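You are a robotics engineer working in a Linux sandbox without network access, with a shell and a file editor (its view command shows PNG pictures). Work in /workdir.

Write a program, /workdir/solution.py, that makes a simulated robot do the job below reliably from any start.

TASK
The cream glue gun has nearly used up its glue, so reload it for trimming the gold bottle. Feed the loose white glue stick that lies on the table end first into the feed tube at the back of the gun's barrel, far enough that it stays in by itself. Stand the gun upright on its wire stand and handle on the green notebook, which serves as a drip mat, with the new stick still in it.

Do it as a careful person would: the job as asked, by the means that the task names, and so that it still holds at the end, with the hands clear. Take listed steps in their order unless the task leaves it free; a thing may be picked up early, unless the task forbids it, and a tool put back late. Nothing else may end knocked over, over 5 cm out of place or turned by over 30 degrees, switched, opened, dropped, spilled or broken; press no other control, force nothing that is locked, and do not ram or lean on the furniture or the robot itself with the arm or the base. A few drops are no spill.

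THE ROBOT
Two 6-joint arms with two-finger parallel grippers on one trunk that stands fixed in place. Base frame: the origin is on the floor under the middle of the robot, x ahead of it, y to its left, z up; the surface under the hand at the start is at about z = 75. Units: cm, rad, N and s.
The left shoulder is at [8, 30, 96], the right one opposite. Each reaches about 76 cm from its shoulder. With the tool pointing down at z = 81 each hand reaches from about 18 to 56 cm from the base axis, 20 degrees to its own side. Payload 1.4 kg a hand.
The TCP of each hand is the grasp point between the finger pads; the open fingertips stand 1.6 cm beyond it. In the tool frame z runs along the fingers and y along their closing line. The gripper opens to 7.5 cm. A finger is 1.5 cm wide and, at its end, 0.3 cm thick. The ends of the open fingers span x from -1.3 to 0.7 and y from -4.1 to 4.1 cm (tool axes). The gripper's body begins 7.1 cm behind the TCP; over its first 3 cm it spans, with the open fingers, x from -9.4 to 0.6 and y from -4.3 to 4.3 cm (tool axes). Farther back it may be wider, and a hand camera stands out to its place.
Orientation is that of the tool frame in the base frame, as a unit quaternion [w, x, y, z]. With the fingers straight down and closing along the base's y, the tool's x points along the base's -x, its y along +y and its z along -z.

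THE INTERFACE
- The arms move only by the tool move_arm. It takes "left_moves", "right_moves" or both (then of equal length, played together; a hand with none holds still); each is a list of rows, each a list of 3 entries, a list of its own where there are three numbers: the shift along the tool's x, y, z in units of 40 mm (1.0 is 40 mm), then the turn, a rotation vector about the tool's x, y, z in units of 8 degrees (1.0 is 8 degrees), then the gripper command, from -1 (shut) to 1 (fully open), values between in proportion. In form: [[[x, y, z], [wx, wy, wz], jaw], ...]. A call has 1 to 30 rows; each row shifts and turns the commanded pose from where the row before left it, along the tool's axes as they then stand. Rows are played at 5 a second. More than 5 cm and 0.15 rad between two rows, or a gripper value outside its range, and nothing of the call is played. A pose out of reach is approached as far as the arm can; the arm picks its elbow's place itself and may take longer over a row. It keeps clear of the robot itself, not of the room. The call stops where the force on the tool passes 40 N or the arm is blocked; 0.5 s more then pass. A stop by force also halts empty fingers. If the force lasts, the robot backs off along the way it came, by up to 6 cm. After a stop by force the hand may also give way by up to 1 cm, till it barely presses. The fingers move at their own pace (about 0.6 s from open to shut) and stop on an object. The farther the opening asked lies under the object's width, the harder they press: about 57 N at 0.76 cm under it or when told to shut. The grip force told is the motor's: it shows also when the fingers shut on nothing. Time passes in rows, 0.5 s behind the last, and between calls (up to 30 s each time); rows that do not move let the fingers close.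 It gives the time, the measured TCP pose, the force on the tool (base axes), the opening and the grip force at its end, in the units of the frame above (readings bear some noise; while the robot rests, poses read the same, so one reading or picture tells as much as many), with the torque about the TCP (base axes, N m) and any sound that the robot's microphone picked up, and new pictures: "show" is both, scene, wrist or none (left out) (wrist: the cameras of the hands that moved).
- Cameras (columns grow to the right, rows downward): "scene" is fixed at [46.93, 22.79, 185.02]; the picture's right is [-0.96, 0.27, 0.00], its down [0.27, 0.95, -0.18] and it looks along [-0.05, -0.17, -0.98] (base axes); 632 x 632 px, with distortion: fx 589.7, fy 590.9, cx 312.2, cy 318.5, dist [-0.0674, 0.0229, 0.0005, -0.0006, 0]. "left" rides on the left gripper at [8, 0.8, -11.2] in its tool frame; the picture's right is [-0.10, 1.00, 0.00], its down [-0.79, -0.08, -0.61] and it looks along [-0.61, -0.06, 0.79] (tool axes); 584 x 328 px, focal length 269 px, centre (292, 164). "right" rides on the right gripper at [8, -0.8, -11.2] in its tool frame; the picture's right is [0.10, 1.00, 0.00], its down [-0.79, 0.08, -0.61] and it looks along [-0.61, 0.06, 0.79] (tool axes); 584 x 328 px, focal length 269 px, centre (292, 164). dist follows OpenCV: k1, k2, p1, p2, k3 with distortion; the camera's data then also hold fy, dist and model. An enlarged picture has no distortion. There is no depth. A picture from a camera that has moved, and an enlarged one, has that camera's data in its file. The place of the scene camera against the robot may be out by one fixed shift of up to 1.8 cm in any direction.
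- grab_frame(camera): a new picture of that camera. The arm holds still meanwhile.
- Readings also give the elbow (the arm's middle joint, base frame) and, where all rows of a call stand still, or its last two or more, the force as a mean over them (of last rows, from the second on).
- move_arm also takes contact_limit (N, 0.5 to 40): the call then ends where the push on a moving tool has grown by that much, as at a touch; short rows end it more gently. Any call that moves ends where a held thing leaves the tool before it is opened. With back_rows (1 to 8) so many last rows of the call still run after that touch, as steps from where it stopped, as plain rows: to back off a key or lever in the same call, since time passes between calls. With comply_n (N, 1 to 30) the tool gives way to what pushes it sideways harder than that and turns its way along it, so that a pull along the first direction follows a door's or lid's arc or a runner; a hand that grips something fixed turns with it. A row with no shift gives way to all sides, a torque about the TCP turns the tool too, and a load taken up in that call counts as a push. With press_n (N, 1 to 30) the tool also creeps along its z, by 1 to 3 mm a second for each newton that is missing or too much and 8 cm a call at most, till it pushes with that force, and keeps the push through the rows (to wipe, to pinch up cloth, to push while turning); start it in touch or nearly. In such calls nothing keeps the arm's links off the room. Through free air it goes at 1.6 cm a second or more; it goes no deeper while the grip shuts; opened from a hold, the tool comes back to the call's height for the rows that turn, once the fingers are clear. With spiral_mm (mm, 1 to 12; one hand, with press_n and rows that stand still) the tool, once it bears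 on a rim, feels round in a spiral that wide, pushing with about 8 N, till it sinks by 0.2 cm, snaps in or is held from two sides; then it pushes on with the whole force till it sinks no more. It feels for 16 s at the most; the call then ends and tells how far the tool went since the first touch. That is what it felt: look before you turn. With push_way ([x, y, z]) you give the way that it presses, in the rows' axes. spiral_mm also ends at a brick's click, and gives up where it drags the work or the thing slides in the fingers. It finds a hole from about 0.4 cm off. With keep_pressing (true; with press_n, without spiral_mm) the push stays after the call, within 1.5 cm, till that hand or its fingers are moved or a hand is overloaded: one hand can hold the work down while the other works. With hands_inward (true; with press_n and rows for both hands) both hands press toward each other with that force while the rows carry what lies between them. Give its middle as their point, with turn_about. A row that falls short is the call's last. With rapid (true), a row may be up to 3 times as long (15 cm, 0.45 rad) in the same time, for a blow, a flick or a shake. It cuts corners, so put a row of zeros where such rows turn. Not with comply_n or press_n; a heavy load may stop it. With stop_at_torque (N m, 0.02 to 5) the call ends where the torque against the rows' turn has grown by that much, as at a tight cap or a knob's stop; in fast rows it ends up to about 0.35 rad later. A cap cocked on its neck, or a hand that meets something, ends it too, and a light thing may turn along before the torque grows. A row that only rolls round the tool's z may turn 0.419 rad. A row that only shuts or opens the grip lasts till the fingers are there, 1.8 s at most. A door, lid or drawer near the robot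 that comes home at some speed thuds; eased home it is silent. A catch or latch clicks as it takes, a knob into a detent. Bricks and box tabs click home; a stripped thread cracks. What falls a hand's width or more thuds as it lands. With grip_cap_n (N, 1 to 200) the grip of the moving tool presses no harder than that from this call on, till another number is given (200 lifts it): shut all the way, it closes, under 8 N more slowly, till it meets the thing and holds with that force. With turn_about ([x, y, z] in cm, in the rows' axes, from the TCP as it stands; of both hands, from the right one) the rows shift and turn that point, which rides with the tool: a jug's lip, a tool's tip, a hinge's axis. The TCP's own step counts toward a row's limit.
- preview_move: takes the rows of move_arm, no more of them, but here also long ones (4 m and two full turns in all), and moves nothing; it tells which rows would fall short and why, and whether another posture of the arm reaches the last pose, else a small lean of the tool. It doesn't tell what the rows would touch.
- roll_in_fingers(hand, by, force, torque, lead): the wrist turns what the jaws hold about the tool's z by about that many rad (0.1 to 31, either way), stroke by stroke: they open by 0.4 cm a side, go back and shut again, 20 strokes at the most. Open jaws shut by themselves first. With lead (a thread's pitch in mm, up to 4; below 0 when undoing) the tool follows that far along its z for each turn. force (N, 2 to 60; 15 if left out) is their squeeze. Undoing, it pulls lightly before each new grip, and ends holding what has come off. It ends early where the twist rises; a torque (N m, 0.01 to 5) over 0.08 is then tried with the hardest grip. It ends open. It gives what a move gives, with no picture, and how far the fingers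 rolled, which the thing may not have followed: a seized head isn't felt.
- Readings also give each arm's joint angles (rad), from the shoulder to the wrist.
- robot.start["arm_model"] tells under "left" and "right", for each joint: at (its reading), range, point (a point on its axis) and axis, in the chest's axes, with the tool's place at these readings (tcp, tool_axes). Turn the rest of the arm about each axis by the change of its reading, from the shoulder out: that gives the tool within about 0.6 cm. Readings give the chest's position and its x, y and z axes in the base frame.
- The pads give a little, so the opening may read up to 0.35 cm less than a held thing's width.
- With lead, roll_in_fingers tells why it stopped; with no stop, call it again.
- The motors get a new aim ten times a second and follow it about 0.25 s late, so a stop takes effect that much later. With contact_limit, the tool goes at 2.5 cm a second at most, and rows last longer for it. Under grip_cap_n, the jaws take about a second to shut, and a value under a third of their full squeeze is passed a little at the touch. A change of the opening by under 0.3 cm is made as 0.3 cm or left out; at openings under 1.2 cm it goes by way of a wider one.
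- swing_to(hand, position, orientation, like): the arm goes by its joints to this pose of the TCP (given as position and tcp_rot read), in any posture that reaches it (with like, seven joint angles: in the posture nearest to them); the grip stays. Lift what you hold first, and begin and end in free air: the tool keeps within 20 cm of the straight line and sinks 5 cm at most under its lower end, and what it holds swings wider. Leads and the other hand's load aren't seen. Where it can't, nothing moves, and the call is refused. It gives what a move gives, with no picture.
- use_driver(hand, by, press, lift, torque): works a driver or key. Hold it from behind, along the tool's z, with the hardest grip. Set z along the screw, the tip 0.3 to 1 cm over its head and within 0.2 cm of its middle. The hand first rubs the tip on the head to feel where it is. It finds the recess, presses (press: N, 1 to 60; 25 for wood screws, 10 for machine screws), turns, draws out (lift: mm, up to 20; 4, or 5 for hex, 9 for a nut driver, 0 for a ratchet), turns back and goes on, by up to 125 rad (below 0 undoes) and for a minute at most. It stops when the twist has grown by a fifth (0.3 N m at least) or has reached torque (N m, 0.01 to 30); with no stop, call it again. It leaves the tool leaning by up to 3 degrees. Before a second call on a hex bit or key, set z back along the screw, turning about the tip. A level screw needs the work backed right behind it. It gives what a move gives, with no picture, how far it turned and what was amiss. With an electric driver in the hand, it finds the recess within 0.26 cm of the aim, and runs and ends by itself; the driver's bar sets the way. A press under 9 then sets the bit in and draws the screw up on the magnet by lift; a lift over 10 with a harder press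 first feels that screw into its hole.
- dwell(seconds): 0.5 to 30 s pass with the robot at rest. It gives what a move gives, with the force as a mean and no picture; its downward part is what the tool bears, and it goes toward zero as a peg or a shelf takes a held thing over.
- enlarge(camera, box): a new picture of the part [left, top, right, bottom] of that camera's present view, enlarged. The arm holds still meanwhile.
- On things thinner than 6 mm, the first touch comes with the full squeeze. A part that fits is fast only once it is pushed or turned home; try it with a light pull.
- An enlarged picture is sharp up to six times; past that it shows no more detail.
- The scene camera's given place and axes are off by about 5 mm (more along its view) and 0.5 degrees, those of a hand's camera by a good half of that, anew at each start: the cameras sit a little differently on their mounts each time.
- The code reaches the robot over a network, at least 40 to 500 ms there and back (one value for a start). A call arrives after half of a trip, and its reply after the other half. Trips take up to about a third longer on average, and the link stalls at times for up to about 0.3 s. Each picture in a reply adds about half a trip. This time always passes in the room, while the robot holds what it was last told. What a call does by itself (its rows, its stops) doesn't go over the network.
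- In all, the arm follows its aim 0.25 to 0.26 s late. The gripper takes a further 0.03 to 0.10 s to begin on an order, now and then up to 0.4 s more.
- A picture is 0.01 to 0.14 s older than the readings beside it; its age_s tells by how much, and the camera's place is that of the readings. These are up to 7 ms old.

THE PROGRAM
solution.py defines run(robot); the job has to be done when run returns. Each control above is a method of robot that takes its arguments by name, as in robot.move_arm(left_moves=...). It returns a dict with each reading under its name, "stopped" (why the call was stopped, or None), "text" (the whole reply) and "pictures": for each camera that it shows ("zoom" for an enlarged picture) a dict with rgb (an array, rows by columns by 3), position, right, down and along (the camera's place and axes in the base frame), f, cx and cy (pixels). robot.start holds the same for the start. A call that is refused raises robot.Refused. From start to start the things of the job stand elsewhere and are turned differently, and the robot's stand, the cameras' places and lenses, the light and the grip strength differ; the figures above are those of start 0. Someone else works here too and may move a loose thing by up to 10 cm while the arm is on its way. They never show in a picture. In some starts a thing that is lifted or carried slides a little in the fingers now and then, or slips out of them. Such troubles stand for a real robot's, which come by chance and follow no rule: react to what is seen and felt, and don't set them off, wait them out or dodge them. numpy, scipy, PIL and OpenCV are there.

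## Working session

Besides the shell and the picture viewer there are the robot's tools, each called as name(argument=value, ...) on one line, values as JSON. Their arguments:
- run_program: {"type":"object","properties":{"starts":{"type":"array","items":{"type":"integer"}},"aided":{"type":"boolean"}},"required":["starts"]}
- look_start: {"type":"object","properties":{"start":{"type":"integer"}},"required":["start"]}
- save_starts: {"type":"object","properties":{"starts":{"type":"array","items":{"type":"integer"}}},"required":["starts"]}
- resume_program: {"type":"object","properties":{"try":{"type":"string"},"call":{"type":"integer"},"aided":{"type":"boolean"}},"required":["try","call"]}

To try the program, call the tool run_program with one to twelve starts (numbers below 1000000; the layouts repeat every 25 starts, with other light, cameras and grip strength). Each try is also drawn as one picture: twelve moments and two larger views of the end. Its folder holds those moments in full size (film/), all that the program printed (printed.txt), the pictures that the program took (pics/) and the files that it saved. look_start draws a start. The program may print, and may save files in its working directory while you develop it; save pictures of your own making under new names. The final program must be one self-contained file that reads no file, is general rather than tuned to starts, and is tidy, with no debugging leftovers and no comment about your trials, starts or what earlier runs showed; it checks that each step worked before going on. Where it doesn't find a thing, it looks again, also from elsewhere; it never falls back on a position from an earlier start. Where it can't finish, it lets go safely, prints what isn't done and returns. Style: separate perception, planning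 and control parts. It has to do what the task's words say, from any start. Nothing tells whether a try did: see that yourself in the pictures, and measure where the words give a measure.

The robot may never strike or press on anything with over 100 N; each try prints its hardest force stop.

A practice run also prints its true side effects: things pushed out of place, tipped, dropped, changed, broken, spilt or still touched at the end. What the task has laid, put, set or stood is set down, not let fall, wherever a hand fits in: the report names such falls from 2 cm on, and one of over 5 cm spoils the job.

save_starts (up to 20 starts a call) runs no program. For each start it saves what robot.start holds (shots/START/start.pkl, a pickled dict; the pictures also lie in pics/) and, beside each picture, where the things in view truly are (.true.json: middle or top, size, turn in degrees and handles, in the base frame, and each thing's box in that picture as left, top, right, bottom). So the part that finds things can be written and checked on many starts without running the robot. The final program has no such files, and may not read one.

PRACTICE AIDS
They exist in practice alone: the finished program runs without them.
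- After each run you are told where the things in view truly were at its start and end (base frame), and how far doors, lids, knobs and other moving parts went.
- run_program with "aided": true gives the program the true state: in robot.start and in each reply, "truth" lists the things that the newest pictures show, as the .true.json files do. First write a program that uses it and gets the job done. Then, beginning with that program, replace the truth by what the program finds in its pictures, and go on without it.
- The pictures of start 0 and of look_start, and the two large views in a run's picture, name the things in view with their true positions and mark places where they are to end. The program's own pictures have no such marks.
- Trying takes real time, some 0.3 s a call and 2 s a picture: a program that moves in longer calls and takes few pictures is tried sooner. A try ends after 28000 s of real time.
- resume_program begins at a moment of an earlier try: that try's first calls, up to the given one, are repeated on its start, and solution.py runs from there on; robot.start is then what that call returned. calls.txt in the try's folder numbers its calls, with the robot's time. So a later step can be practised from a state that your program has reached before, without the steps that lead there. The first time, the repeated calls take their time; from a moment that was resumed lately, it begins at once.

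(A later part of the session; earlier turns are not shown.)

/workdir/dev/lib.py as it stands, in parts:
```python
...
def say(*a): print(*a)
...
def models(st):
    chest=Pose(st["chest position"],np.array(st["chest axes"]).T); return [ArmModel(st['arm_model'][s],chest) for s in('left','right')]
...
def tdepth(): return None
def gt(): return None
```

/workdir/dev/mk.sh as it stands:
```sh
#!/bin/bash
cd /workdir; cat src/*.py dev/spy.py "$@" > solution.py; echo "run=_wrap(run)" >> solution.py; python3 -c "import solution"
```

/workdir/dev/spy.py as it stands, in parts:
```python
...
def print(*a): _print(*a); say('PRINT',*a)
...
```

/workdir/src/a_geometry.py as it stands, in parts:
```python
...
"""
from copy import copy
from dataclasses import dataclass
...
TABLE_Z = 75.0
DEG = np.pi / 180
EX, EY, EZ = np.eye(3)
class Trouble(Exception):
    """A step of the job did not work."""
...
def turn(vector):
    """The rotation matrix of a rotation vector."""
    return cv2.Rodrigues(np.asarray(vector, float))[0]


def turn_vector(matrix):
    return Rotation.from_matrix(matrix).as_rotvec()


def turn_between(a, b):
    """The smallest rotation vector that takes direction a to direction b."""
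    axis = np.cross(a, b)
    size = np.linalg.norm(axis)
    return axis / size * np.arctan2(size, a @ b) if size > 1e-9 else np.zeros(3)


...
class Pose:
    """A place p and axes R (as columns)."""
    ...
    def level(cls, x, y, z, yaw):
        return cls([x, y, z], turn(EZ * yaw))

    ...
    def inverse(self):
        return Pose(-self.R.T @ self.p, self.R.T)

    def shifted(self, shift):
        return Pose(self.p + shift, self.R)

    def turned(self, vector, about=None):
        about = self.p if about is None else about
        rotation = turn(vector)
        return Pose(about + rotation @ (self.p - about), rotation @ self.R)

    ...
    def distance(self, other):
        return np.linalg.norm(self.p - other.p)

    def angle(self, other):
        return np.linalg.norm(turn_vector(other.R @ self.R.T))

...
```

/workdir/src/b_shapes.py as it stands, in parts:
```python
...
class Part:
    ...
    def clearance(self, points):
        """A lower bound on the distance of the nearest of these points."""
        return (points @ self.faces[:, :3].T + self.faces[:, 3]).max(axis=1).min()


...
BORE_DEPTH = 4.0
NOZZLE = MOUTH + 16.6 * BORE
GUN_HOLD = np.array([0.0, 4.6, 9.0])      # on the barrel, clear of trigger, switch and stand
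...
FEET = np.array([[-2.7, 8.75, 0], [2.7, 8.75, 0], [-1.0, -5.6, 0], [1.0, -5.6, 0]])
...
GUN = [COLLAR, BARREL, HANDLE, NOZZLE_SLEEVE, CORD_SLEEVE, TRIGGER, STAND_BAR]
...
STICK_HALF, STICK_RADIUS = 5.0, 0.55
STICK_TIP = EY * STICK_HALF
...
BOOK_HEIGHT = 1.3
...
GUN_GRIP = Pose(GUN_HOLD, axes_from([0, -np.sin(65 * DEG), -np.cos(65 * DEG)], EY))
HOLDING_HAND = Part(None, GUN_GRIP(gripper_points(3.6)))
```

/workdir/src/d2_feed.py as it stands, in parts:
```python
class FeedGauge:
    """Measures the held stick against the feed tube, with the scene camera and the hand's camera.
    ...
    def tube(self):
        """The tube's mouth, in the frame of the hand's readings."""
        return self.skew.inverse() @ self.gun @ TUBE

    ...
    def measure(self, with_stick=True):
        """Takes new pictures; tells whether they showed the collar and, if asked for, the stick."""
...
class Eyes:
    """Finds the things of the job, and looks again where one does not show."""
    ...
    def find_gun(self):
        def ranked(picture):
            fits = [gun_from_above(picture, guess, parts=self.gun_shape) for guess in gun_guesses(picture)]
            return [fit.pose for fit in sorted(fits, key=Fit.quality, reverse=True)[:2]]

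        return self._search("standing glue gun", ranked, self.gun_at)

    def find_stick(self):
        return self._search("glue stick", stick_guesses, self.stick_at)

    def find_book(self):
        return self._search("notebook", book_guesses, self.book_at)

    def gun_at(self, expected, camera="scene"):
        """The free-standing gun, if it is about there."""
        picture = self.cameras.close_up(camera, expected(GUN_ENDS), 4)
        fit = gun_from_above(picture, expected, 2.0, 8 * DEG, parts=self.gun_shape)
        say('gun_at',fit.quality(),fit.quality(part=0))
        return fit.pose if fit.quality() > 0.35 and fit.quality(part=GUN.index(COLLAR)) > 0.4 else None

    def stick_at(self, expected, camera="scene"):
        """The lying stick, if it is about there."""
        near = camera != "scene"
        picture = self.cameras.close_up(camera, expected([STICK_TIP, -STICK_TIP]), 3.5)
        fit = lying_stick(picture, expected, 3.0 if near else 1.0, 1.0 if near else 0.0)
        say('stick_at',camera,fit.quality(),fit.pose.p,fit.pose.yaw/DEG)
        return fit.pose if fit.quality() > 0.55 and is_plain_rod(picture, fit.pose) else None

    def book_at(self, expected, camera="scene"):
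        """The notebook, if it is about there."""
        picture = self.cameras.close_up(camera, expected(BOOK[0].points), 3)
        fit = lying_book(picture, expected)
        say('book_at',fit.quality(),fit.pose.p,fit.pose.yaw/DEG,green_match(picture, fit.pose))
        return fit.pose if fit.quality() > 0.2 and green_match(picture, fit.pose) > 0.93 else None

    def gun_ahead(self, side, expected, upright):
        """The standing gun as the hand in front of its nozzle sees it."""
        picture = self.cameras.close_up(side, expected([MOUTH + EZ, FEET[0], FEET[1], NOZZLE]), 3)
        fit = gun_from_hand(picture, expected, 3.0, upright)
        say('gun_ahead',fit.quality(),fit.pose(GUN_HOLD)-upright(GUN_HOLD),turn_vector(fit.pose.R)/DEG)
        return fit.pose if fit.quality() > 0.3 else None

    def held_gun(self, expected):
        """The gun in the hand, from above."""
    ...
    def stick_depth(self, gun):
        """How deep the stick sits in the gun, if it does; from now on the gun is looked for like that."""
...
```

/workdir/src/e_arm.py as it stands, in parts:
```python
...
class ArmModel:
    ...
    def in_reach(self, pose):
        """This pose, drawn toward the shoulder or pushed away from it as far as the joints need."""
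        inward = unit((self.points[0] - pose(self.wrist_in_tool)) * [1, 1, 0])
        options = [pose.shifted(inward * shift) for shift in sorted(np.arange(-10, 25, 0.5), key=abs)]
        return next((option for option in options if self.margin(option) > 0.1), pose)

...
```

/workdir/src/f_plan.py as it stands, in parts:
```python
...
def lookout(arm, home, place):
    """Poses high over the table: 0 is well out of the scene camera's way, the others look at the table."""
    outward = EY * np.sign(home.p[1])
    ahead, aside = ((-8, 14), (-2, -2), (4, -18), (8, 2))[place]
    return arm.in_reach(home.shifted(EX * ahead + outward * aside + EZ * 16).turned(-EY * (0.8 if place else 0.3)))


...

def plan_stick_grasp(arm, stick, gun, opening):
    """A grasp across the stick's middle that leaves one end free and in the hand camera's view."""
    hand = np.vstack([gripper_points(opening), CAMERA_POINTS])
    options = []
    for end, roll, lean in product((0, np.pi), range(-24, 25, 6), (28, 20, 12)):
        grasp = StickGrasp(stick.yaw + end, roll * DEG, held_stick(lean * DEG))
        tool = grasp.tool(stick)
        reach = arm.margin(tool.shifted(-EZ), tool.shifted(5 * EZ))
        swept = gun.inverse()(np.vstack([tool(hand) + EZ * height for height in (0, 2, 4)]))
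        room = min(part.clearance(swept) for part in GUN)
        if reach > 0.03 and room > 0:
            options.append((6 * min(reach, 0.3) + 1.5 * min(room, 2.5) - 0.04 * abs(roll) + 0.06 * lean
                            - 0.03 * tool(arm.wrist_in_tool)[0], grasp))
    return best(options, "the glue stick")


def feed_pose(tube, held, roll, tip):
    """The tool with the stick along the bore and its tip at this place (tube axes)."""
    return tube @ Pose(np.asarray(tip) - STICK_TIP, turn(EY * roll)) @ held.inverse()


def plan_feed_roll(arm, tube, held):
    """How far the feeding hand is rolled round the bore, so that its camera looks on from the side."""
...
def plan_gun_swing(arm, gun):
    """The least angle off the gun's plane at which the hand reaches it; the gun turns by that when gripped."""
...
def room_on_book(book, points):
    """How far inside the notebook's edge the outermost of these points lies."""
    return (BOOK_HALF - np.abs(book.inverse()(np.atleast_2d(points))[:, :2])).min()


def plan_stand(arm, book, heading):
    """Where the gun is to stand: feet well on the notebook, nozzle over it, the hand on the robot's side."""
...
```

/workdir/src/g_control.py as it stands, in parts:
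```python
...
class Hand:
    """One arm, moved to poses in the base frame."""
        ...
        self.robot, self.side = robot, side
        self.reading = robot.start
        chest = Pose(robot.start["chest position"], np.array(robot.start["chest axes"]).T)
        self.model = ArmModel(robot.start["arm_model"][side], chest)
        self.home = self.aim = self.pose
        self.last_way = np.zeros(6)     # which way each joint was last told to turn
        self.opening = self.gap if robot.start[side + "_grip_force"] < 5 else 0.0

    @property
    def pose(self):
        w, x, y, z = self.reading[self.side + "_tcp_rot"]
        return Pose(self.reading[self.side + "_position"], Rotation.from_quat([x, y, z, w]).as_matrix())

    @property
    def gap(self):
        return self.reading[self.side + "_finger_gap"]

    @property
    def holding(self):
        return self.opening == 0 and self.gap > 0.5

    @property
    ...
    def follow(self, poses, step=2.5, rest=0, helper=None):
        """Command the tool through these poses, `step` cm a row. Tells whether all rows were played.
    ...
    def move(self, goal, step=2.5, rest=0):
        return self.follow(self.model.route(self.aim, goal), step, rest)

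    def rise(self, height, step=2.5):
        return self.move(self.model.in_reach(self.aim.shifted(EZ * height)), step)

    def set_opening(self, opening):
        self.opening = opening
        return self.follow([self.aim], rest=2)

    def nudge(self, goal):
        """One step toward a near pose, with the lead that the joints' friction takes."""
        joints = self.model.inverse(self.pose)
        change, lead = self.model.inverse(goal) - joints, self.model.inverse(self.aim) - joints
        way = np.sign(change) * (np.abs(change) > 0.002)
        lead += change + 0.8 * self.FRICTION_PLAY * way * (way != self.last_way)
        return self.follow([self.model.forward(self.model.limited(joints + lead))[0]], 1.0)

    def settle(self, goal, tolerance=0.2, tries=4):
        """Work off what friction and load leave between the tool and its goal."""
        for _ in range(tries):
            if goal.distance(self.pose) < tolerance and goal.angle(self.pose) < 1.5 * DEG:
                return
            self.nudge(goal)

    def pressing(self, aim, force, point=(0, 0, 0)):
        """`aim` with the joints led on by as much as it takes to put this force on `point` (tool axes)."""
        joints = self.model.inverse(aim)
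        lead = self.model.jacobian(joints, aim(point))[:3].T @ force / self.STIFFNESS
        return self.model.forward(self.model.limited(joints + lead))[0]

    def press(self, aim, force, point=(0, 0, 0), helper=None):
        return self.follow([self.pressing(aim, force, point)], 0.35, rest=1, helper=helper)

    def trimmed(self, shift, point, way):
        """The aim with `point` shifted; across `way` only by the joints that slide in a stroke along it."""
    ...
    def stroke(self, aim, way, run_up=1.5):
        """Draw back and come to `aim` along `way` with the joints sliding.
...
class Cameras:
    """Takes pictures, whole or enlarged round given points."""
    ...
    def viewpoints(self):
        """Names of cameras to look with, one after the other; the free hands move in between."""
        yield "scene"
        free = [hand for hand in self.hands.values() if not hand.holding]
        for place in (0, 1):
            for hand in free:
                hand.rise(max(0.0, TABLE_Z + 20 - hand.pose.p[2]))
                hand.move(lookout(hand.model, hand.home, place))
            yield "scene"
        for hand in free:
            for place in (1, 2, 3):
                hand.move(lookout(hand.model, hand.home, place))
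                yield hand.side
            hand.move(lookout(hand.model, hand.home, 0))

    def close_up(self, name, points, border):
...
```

```bash
cd /workdir && cat > src/h_job.py <<'E'
# ======================================================================================
# Control: the work of each hand
# ======================================================================================

def need(result, problem):
    if result is None:
        raise Trouble(problem)
    return result


class StickHand:
    """The hand that feeds the stick."""

    OPENING = 3.0
    FEED_DEPTH = BORE_DEPTH - 0.05
    MOST_PUSH = 28.0
    FLEX = 0.04     # cm a newton by which the arm's links bend, unseen by its readings

    def __init__(self, hand, eyes):
        self.hand, self.eyes = hand, eyes
        self.grasp = None
        self.picked_at = None   # the tool's pose where it took the stick
        self.gauge = None       # set while the hand is at the tube
        self.roll = 0.0         # of the hand round the bore

    @property
    def has_stick(self):
        return self.hand.holding and self.hand.gap < 1.4

    def check_hold(self):
        if not self.has_stick:
            raise Trouble("the glue stick is not in the fingers")

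    def pick(self, gun, obstacles):
        """Take the stick off the table, clear of these parts (in the gun's axes)."""
        for _ in range(4):
            stick = self.eyes.find_stick()
            self.grasp = plan_stick_grasp(self.hand.model, stick, gun, obstacles, self.OPENING)
            if self._straddle(stick):
                self.hand.set_opening(0)
                self.picked_at = self.hand.pose
                if self.has_stick and self.hand.rise(5) and self.has_stick:
                    return
            say('pick failed')
            self.retire()
        raise Trouble("the glue stick could not be picked up")

    def _straddle(self, stick):
        """Bring the open fingers down round the stick's middle; tells whether it still lies there."""
        hand, grasp = self.hand, self.grasp
        hand.opening = self.OPENING
        hand.move(hand.model.in_reach(grasp.tool(stick).shifted(14 * EZ)))
        for height in (5.0, 2.5):
            above = grasp.tool(stick).shifted(EZ * height)
            hand.move(above)
            hand.settle(above, tolerance=0.3)
            stick = self.eyes.stick_at(stick, hand.side)
            if stick is None:
                return False
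        tool = grasp.tool(stick)
        hand.settle(tool.shifted(1.5 * EZ))
        hand.follow([hand.aim.shifted(EZ * (tool.p[2] - 1.3 - hand.aim.p[2]))], 0.8, rest=1)
        stick = self.eyes.stick_at(stick, hand.side)
        if stick is None:
            return False
        aside, along, _ = stick.inverse()(hand.pose(grasp.held.p))
        say('down',aside,along,_)
        return abs(aside) < 0.9 and abs(along) < 0.9

    def line_up(self, gun):
        """Bring the stick in line with the bore, its tip just short of the mouth."""
        hand = self.hand
        gauge = FeedGauge(self.eyes.cameras, hand, gun, self.grasp.held)
        self.roll = plan_feed_roll(hand.model, gauge.tube, gauge.held)
        self.gauge = gauge
        aside = turn(EY * self.roll) @ EZ
        waiting = self._with_tip_at(8 * aside - 3 * EY)
        hand.rise(waiting.p[2] - hand.aim.p[2] - 3)
        hand.move(waiting)
        self.check_hold()
        for away, back in ((4.5, 1.8), (4.0, 2.8), (5.5, 1.0), (3.5, 2.0)):
            beside_mouth = self._with_tip_at(away * aside - back * EY)
            hand.move(beside_mouth)
            hand.settle(beside_mouth, tolerance=0.4)
            self.check_hold()
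            if gauge.measure():
                break
        else:
            raise Trouble("the stick and the feed tube can't be made out together")
        say('tip',gauge.tip,gauge.held(STICK_TIP),gauge.held.R[:,1])
        hand.follow([self._with_tip_at(away * aside - 2.5 * EY) for away in (3, 0)], 1.5)
        hand.stroke(self._with_tip_at(-1.2 * EY), gauge.way)
        for _ in range(7):
            seen = gauge.measure()
            slant = np.linalg.norm(turn_between(hand.pose.R @ gauge.held.R[:, 1], gauge.way))
            say('tip',gauge.tip,slant/DEG)
            if seen and np.linalg.norm(gauge.tip + 0.7 * EY) < 0.35 and slant < 2 * DEG:
                return
            hand.stroke(self._with_tip_at(-0.7 * EY) @ hand.pose.inverse() @ hand.aim, gauge.way)
            self.check_hold()
        raise Trouble("the stick does not line up with the feed tube")

    def _with_tip_at(self, tip):
        return feed_pose(self.gauge.tube, self.gauge.held, self.roll, tip)

    def enter(self):
        """Dab the tip at the mouth until it is in: the bore leaves only a millimetre of play.

        Gives the aim at which the tip rests in the mouth.
        """
        hand, gauge = self.hand, self.gauge
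        gain = np.array([0.6, 1.0, 0.6])
        for _ in range(25):
            point, way = gauge.held(STICK_TIP), gauge.way
            hand.stroke(hand.trimmed(gauge.tube.R @ (gain * (0.1 * EY - gauge.tip)), point, way), way)
            self.check_hold()
            gain = np.full(3, 0.45)
            aside, deep, up = gauge.tip
            say('dab',gauge.tip)
            if np.hypot(aside, up) > 0.1 or deep < -0.05:
                continue
            resting = hand.aim
            hand.press(resting, 3.5 * way, point)
            seen = gauge.measure()
            aside, deep, up = gauge.tip
            say('entered?',gauge.tip,tdepth())
            if seen and deep > 0.03 and np.hypot(aside, up) < (0.22 if deep > 0.17 else 0.11):
                return resting
            hand.follow([resting.shifted(-1.5 * way)], 0.8)
            hand.stroke(resting.shifted(-0.8 * way), way)
            gauge.measure()
            gain[1] = 1.0
        raise Trouble("the stick does not enter the feed tube")

    def push(self, resting, holder):
        """Push the stick down the bore, no harder than it takes, with the gun held against it."""
        hand, gauge = self.hand, self.gauge
        point, way = gauge.held(STICK_TIP), gauge.way
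        start = hand.pose(point)

        def lean(force):
            aim = resting.shifted(way * ((hand.pose(point) - start) @ way))
            hand.press(aim, force * way, point, holder.bracing(-force * way))

        force = force_when_seen = 4.0
        limit, depth = self.MOST_PUSH, gauge.tip[1]
        for _ in range(40):
            lean(force)
            progress = gauge.tip[1] - self.FLEX * (force - force_when_seen) - depth
            depth += progress
            if depth > 2.6 and progress > 0.1 and gauge.measure(with_stick=False):
                force_when_seen, depth = force, gauge.tip[1]
            say('push',force,progress,depth,'true',tdepth(),gauge.tip)
            if progress > 0.3 and depth > 1.5:
                limit = min(force + 4, self.MOST_PUSH)
            missing = self.FEED_DEPTH - depth
            if missing < 0.15 or force >= limit or not self.has_stick:
                break
            force += np.clip(5 * (min(0.6 * missing + 0.05, 0.8) - progress), -3, 2)
        for share in (0.6, 0.25, 0.0):
            lean(share * force)
        if depth < 1.0:
            raise Trouble("the stick does not go down the feed tube")

    def leave_stick(self):
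        """Open the fingers and draw them off the stick sideways."""
        hand = self.hand
        hand.set_opening(self.OPENING)
        clear = hand.aim.shifted(-4 * hand.aim.R[:, 2])
        hand.follow([clear], 1.0)
        hand.move(clear.shifted(-4 * clear.R[:, 2] - 7 * self.gauge.way))

    def regrip(self, depth):
        """Take the stick, which is this deep in the tube, 4 cm behind the mouth. Gives the aim there."""
        hand, gauge = self.hand, self.gauge
        free_end = STICK_HALF - gauge.held.inverse()(self.grasp.held.p)[1]
        gauge.held = gauge.held @ Pose(EY * (depth + 4 - free_end))
        for away in (4, 0):
            grip = self._with_tip_at(EY * depth)
            grip = grip.shifted(-away * grip.R[:, 2])
            hand.move(grip, 1.5)
            hand.settle(grip)
        gauge.measure(with_stick=False)
        hand.settle(self._with_tip_at(EY * depth))
        hand.set_opening(0)
        self.check_hold()
        gauge.measure(with_stick=False)
        gauge.held = gauge.held @ Pose(EY * (depth - gauge.tip[1]))
        return hand.aim

    def retire(self):
        """Lay the stick back if it is still held, and take the hand out of the way."""
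        hand = self.hand
        if hand.holding:
            if self.gauge is not None:
                hand.follow([hand.pose.shifted(-5 * self.gauge.way)], 1.0)
            for height, step in ((14, 2.5), (2, 2.0), (-1, 0.6)):
                if hand.pose.p[2] > self.picked_at.p[2] + height - 4:
                    hand.move(hand.model.in_reach(self.picked_at.shifted(EZ * height)), step)
        self.gauge = None
        if hand.opening == 0:
            hand.set_opening(self.OPENING)
        hand.park()


class GunHand:
    """The hand that holds and carries the gun."""

    CARRY_HEIGHT = 22.0     # lifts the cord clear of what it lies on

    def __init__(self, hand, eyes):
        self.hand, self.eyes = hand, eyes
        self.gun = None         # as the scene camera last saw it
        self.seen_from = None   # the tool's pose at that time
        self.resting = None     # the aim at which the hand just holds the standing gun
        self.places = []        # while the gun is lifted: where it can be stood

    def check_hold(self):
        if not self.hand.holding or self.hand.gap > 4.4:
            raise Trouble("the glue gun is not in the fingers")

    def tool_for(self, gun):
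        """The tool's pose that puts the held gun there."""
        return self.seen_from.turned(turn_vector(gun.R @ self.gun.R.T)).shifted(gun(GUN_HOLD) - self.gun(GUN_HOLD))

    def sight(self, ground=None):
        """See how the gun lies in the hand; tells whether it showed. `ground` is the height that it stands at."""
        now, then = self.hand.pose, self.seen_from
        expected = self.gun.turned(turn_vector(now.R @ then.R.T), self.gun(GUN_HOLD)).shifted(now.p - then.p)
        if ground is not None:
            expected = expected.shifted(EZ * (ground - expected(FEET)[:, 2].min()))
        seen = self.eyes.held_gun(expected)
        self.gun, self.seen_from = seen or expected, now
        return seen is not None

    def take(self, gun):
        """Grip the standing gun by its barrel, without lifting it."""
        hand = self.hand
        felt = gun      # in the frame of the hand's readings
        swing = plan_gun_swing(hand.model, gun)

        def grip(back, up):
            return (felt @ GUN_GRIP.turned(EZ * swing)).shifted(gun.R @ [0, back, up])

        hand.opening = hand.FULL_GAP
        hand.rise(TABLE_Z + 19 - hand.pose.p[2])
        hand.move(hand.model.in_reach(grip(12, 8)))
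        for back in (12, 6):
            hand.move(grip(back, back / 4))
            hand.settle(grip(back, back / 4), tolerance=0.4)
            ahead = need(self.eyes.gun_ahead(hand.side, felt, gun), "the glue gun is not where it was")
            felt = gun.shifted(ahead(GUN_HOLD) - gun(GUN_HOLD))
            swing = plan_gun_swing(hand.model, felt)
        hand.move(grip(0, 0), 1.5)
        hand.settle(grip(0, 0))
        self.gun, self.seen_from = gun, hand.pose
        if not self.sight(gun.p[2]) or self.gun.distance(gun) > 1.5:
            raise Trouble("the glue gun is not where it was")
        hand.set_opening(4.4)
        hand.set_opening(0)
        if not 2.8 < hand.gap < 4.0:
            raise Trouble("the fingers did not shut on the gun's barrel")
        self.gun = gun.turned(EZ * swing, gun(GUN_HOLD))
        self.straighten(gun.p[2])
        self.resting = hand.aim

    def straighten(self, ground):
        """Turn the hand until the gun, which stands at this height, is upright."""
        for _ in range(3):
            if not self.sight(ground) or self.gun.tilt < 3 * DEG:
                return
            upright = self.gun.turned(turn_between(self.gun.R[:, 2], EZ), self.gun(FEET.mean(axis=0)))
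            self.hand.nudge(self.tool_for(upright.shifted(EZ * (ground - upright.p[2]))))
        self.sight(ground)

    def bracing(self, force):
        """This hand and its aim for holding against a push; the table takes a part of it."""
        return self.hand, self.hand.pressing(self.resting, 0.6 * force * [1, 1, 0])

    def lift(self):
        """Take the gun off the ground, and make sure that the grip is as good as it was."""
        gap = self.hand.gap
        self.places = [Pose.level(*self.gun.p[:2], self.gun(FEET)[:, 2].min(), self.gun.yaw)]
        self.hand.rise(9, 2.0)
        say('lifted',gap,self.hand.gap,gt())
        self.check_hold()
        if self.hand.gap < gap - 0.3:
            raise Trouble("the glue gun has slid in the fingers")

    def carry_to(self, stand):
        """Bring the lifted gun over this place, the higher the farther it has to go."""
        hand, tool = self.hand, self.tool_for(stand)
        self.places[1:] = [stand]
        height = min(self.CARRY_HEIGHT, 7 + np.linalg.norm((tool.p - hand.pose.p)[:2]))
        top = Pose([*hand.aim.p[:2], tool.p[2] + height], hand.aim.R)
        for pose in (top, tool.shifted(EZ * height), tool.shifted(EZ * 9)):
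            hand.move(hand.model.in_reach(pose), 2.0)
            self.check_hold()

    def hover(self, stand):
        """Hold the gun upright a little over its place, however it hangs in the fingers."""
        goal = stand.shifted(3.5 * EZ)
        for _ in range(4):
            seen = self.sight()
            offset = np.linalg.norm(self.gun(FEET) - goal(FEET), axis=1).max()
            if seen and self.gun.angle(goal) < 3 * DEG and offset < 0.8:
                return
            self.hand.settle(self.tool_for(goal), tolerance=0.3, tries=3)
            self.check_hold()

    def lower(self, stand):
        """Let the gun down until what is under it bears it."""
        hand = self.hand
        goal = tool = self.tool_for(stand)
        for _ in range(20):
            height = hand.pose.p[2]
            hand.nudge(Pose([*goal.p[:2], height - 0.7], goal.R))
            self.check_hold()
            touches = height - hand.pose.p[2] < 0.3
            say('lower',hand.pose.p-tool.p,hand.push,gt())
            if touches and hand.push[2] < -2.5 and goal is not tool:
                break
            goal = hand.pose if touches else tool
        if not -3.5 < hand.pose.p[2] - tool.p[2] < 3.5:
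            raise Trouble("the gun did not come to stand at the height of its place")
        self.straighten(stand.p[2])

    def let_go(self):
        """Take the strain off the standing gun, open the fingers and lift them off it."""
        hand = self.hand
        self.places = []
        if hand.holding:
            hand.press(hand.pose, -1.5 * EZ)
            hand.set_opening(hand.gap + 0.6)
        elif hand.opening == 0:
            hand.rise(3, 1.2)
        hand.set_opening(hand.FULL_GAP)
        if hand.pose.p[2] < TABLE_Z + 16:
            hand.move(hand.model.in_reach(hand.aim.shifted(8 * EZ - 3 * hand.aim.R[:, 2])), 1.2)
        hand.park()

    def retire(self):
        """Stand the gun on the nearest known place if it is lifted, and take the hand out of the way."""
        if self.hand.holding and self.places:
            stand = min(self.places, key=self.hand.pose.distance)
            with suppress(Trouble):
                self.carry_to(stand)
                self.hover(stand)
                self.lower(stand)
        self.let_go()


# ======================================================================================
# The job
# ======================================================================================

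class Job:
    """Looks how things stand, does what is still missing, and looks again."""

    ROUNDS = 9
    FIRM_DEPTH = 3.3

    def __init__(self, robot):
        self.failures = (Trouble, robot.Refused)
        left, right = Hand(robot, "left"), Hand(robot, "right")
        self.eyes = Eyes(Cameras(robot, [left, right]))
        self.holder, self.feeder = GunHand(left, self.eyes), StickHand(right, self.eyes)
        self.depth = None       # of the new stick in the tube, once it is there
        self.stood_at = None    # where the gun was let go on the notebook

    def run(self):
        for _ in range(self.ROUNDS):
            try:
                if self.work():
                    print(f"Done: the stick is {self.depth:.1f} cm deep in the gun, which stands on the notebook.")
                    return
            except self.failures as trouble:
                print(f"Trouble: {trouble}.")
                for worker in (self.feeder, self.holder):
                    with suppress(*self.failures):
                        worker.retire()
        print("Not done:", "the gun was not seen to stand on the notebook." if self.depth else
              "the stick is not in the gun, and the gun is not on the notebook.")

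    def work(self):
        """One round; tells whether it found nothing left to do."""
        eyes = self.eyes
        gun = (self.stood_at and eyes.gun_at(self.stood_at)) or eyes.find_gun()
        self.stood_at = None
        self.depth = self.depth and eyes.stick_depth(gun)
        if self.depth:
            book = eyes.find_book()
            if room_on_book(book, gun(GUN_HOLD)) > 0 and gun.p[2] < book.p[2] - 0.5:
                gun = need(eyes.gun_at(gun.shifted(EZ * BOOK_HEIGHT)), "the glue gun is not where it was")
            say('final',room_on_book(book, gun(FEET)),room_on_book(book, gun(NOZZLE)))
            if room_on_book(book, gun(FEET)) > 0.3:
                return True
            self.holder.take(gun)
        else:
            self.load(gun)
        self.stand_gun()
        return False

    def load(self, gun):
        """Feed the stick into the standing gun, which the other hand holds against the push."""
        holder, feeder = self.holder, self.feeder
        if HOLDING_HAND.clearance(gun.inverse()([self.eyes.find_stick().p + EZ * GUN_HOLD[2]])) < 10:
            feeder.pick(gun, GUN)       # the holding hand would be in the way
            feeder.hand.park()
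            holder.take(gun)
        else:
            holder.take(gun)
            feeder.pick(holder.gun, GUN + [HOLDING_HAND])
        feeder.line_up(holder.gun)
        for push in range(3):
            feeder.push(feeder.regrip(self.depth) if push else feeder.enter(), holder)
            feeder.leave_stick()
            holder.sight(gun.p[2])
            self.depth = self.eyes.stick_depth(holder.gun)
            if need(self.depth, "the stick did not stay in the feed tube") > self.FIRM_DEPTH:
                break
        feeder.retire()

    def stand_gun(self):
        """Carry the held gun to the notebook, and let go once it stands well on it."""
        holder, eyes = self.holder, self.eyes
        book = eyes.find_book()
        stand = plan_stand(holder.hand.model, book, holder.gun.yaw)
        holder.lift()
        for least_room in (0.8, 0.8, 0.5, 0.4):
            say('stand',stand.p,stand.yaw/DEG,room_on_book(book,stand(FEET)),room_on_book(book,stand(NOZZLE)))
            holder.carry_to(stand)
            holder.hover(stand)
            if self.fits(stand, eyes.book_at(book), least_room):
                holder.lower(stand)
                if self.fits(holder.gun, eyes.book_at(book), least_room):
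                    holder.let_go()
                    self.stood_at = Pose.level(*holder.gun.p[:2], book.p[2], holder.gun.yaw)
                    return
            book = eyes.find_book()
            stand = plan_stand(holder.hand.model, book, holder.gun.yaw)
        raise Trouble("the gun does not come to stand squarely on the notebook")

    @staticmethod
    def fits(gun, book, least_room):
        return (book is not None and gun.tilt < 7 * DEG and room_on_book(book, gun(FEET)) > least_room
                and room_on_book(book, gun(NOZZLE)) > 8 * (least_room - 0.8))


def run(robot):
    Job(robot).run()
E
python3 - <<'E'
p='/workdir/src/g_control.py'; s=open(p).read()
s=s.replace('''    def rise(self, height, step=2.5):
        return self.move(self.model.in_reach(self.aim.shifted(EZ * height)), step)
''','''    def rise(self, height, step=2.5):
        return height <= 0 or self.move(self.model.in_reach(self.aim.shifted(EZ * height)), step)

    def park(self, place=0):
        """Go up, clear of what stands on the table, and then to a lookout."""
        self.rise(TABLE_Z + 21 - self.pose.p[2])
        self.move(lookout(self.model, self.home, place))
''')
s=s.replace('''                hand.rise(max(0.0, TABLE_Z + 20 - hand.pose.p[2]))
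                hand.move(lookout(hand.model, hand.home, place))
''','''                hand.park(place)
''').replace("                hand.move(lookout(hand.model, hand.home, place))\n","                hand.park(place)\n").replace("            hand.move(lookout(hand.model, hand.home, 0))\n","            hand.park()\n")
open(p,'w').write(s)
p='/workdir/src/d2_feed.py'; s=open(p).read()
s=s.replace('''    @property
    def tip(self):''','''    @property
    def way(self):
        return self.tube.R[:, 1]

    @property
    def tip(self):''')
open(p,'w').write(s)
p='/workdir/src/f_plan.py'; s=open(p).read()
s=s.replace("def plan_stick_grasp(arm, stick, gun, opening):","def plan_stick_grasp(arm, stick, gun, obstacles, opening):").replace("for part in GUN)","for part in obstacles)")
open(p,'w').write(s)
p='/workdir/src/a_geometry.py'; s=open(p).read()
s=s.replace("from copy import copy","from contextlib import suppress\nfrom copy import copy")
open(p,'w').write(s)
E
dev/mk.sh dev/none.py; cd dev; python3 -c "
from lib import *
gun=Pose.level(52,-9.63,75,0)
for p in [(45,-27),(46.6,-17.3),(42,-18),(45,-10),(40,-5),(38,0)]: print(p,HOLDING_HAND.clearance(gun.inverse()([np.array([*p,75.5])+EZ*9])))
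st=pickle.load(open('../shots/2/start.pkl','rb')); l,r=models(st)
for p in [(45,-27),(46.6,-17.3),(48,-18),(42,-18),(45,-10),(35,-27),(55,-27),(45,-37)]:
  for ob in (GUN,GUN+[HOLDING_HAND]):
    try: g=plan_stick_grasp(r,Pose([*p,75.55]),gun,ob,3); print(p,g.heading/DEG,g.roll/DEG,g.held.R[:,1])
    except Trouble as t: print(p,t)
"
```

```text
(45, -27) 18.509502999999995
(46.6, -17.3) 9.518573
(42, -18) 10.167402999999998
(45, -10) 5.329092
(40, -5) 9.005092
(38, 0) 9.780691999999998
(45, -27) 0.0 0.0 [0.88 0.   0.47]
(45, -27) 0.0 0.0 [0.88 0.   0.47]
(46.6, -17.3) 0.0 -12.0 [0.88 0.   0.47]
(46.6, -17.3) 0.0 -12.0 [0.88 0.   0.47]
(48, -18) 0.0 0.0 [0.88 0.   0.47]
(48, -18) 0.0 0.0 [0.88 0.   0.47]
(42, -18) 180.0 0.0 [0.88 0.   0.47]
(42, -18) 0.0 0.0 [0.88 0.   0.47]
(45, -10) 0.0 -6.0 [0.88 0.   0.47]
(45, -10) 0.0 -6.0 [0.88 0.   0.47]
(35, -27) 180.0 0.0 [0.88 0.   0.47]
(35, -27) 180.0 0.0 [0.88 0.   0.47]
(55, -27) 0.0 0.0 [0.88 0.   0.47]
(55, -27) 0.0 0.0 [0.88 0.   0.47]
(45, -37) 180.0 0.0 [0.88 0.   0.47]
(45, -37) 180.0 0.0 [0.88 0.   0.47]
```

```bash
cd /workdir && python3 - <<'E'
p='/workdir/src/h_job.py'; s=open(p).read()
s=s.replace('''        if HOLDING_HAND.clearance(gun.inverse()([self.eyes.find_stick().p + EZ * GUN_HOLD[2]])) < 10:
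            feeder.pick(gun, GUN)       # the holding hand would be in the way
''','''        if gun.inverse()(self.eyes.find_stick().p)[1] > -3:     # the holding hand would be in the way
            feeder.pick(gun, GUN)
''')
open(p,'w').write(s)
E
dev/mk.sh dev/none.py
```

```text
(no output)
```

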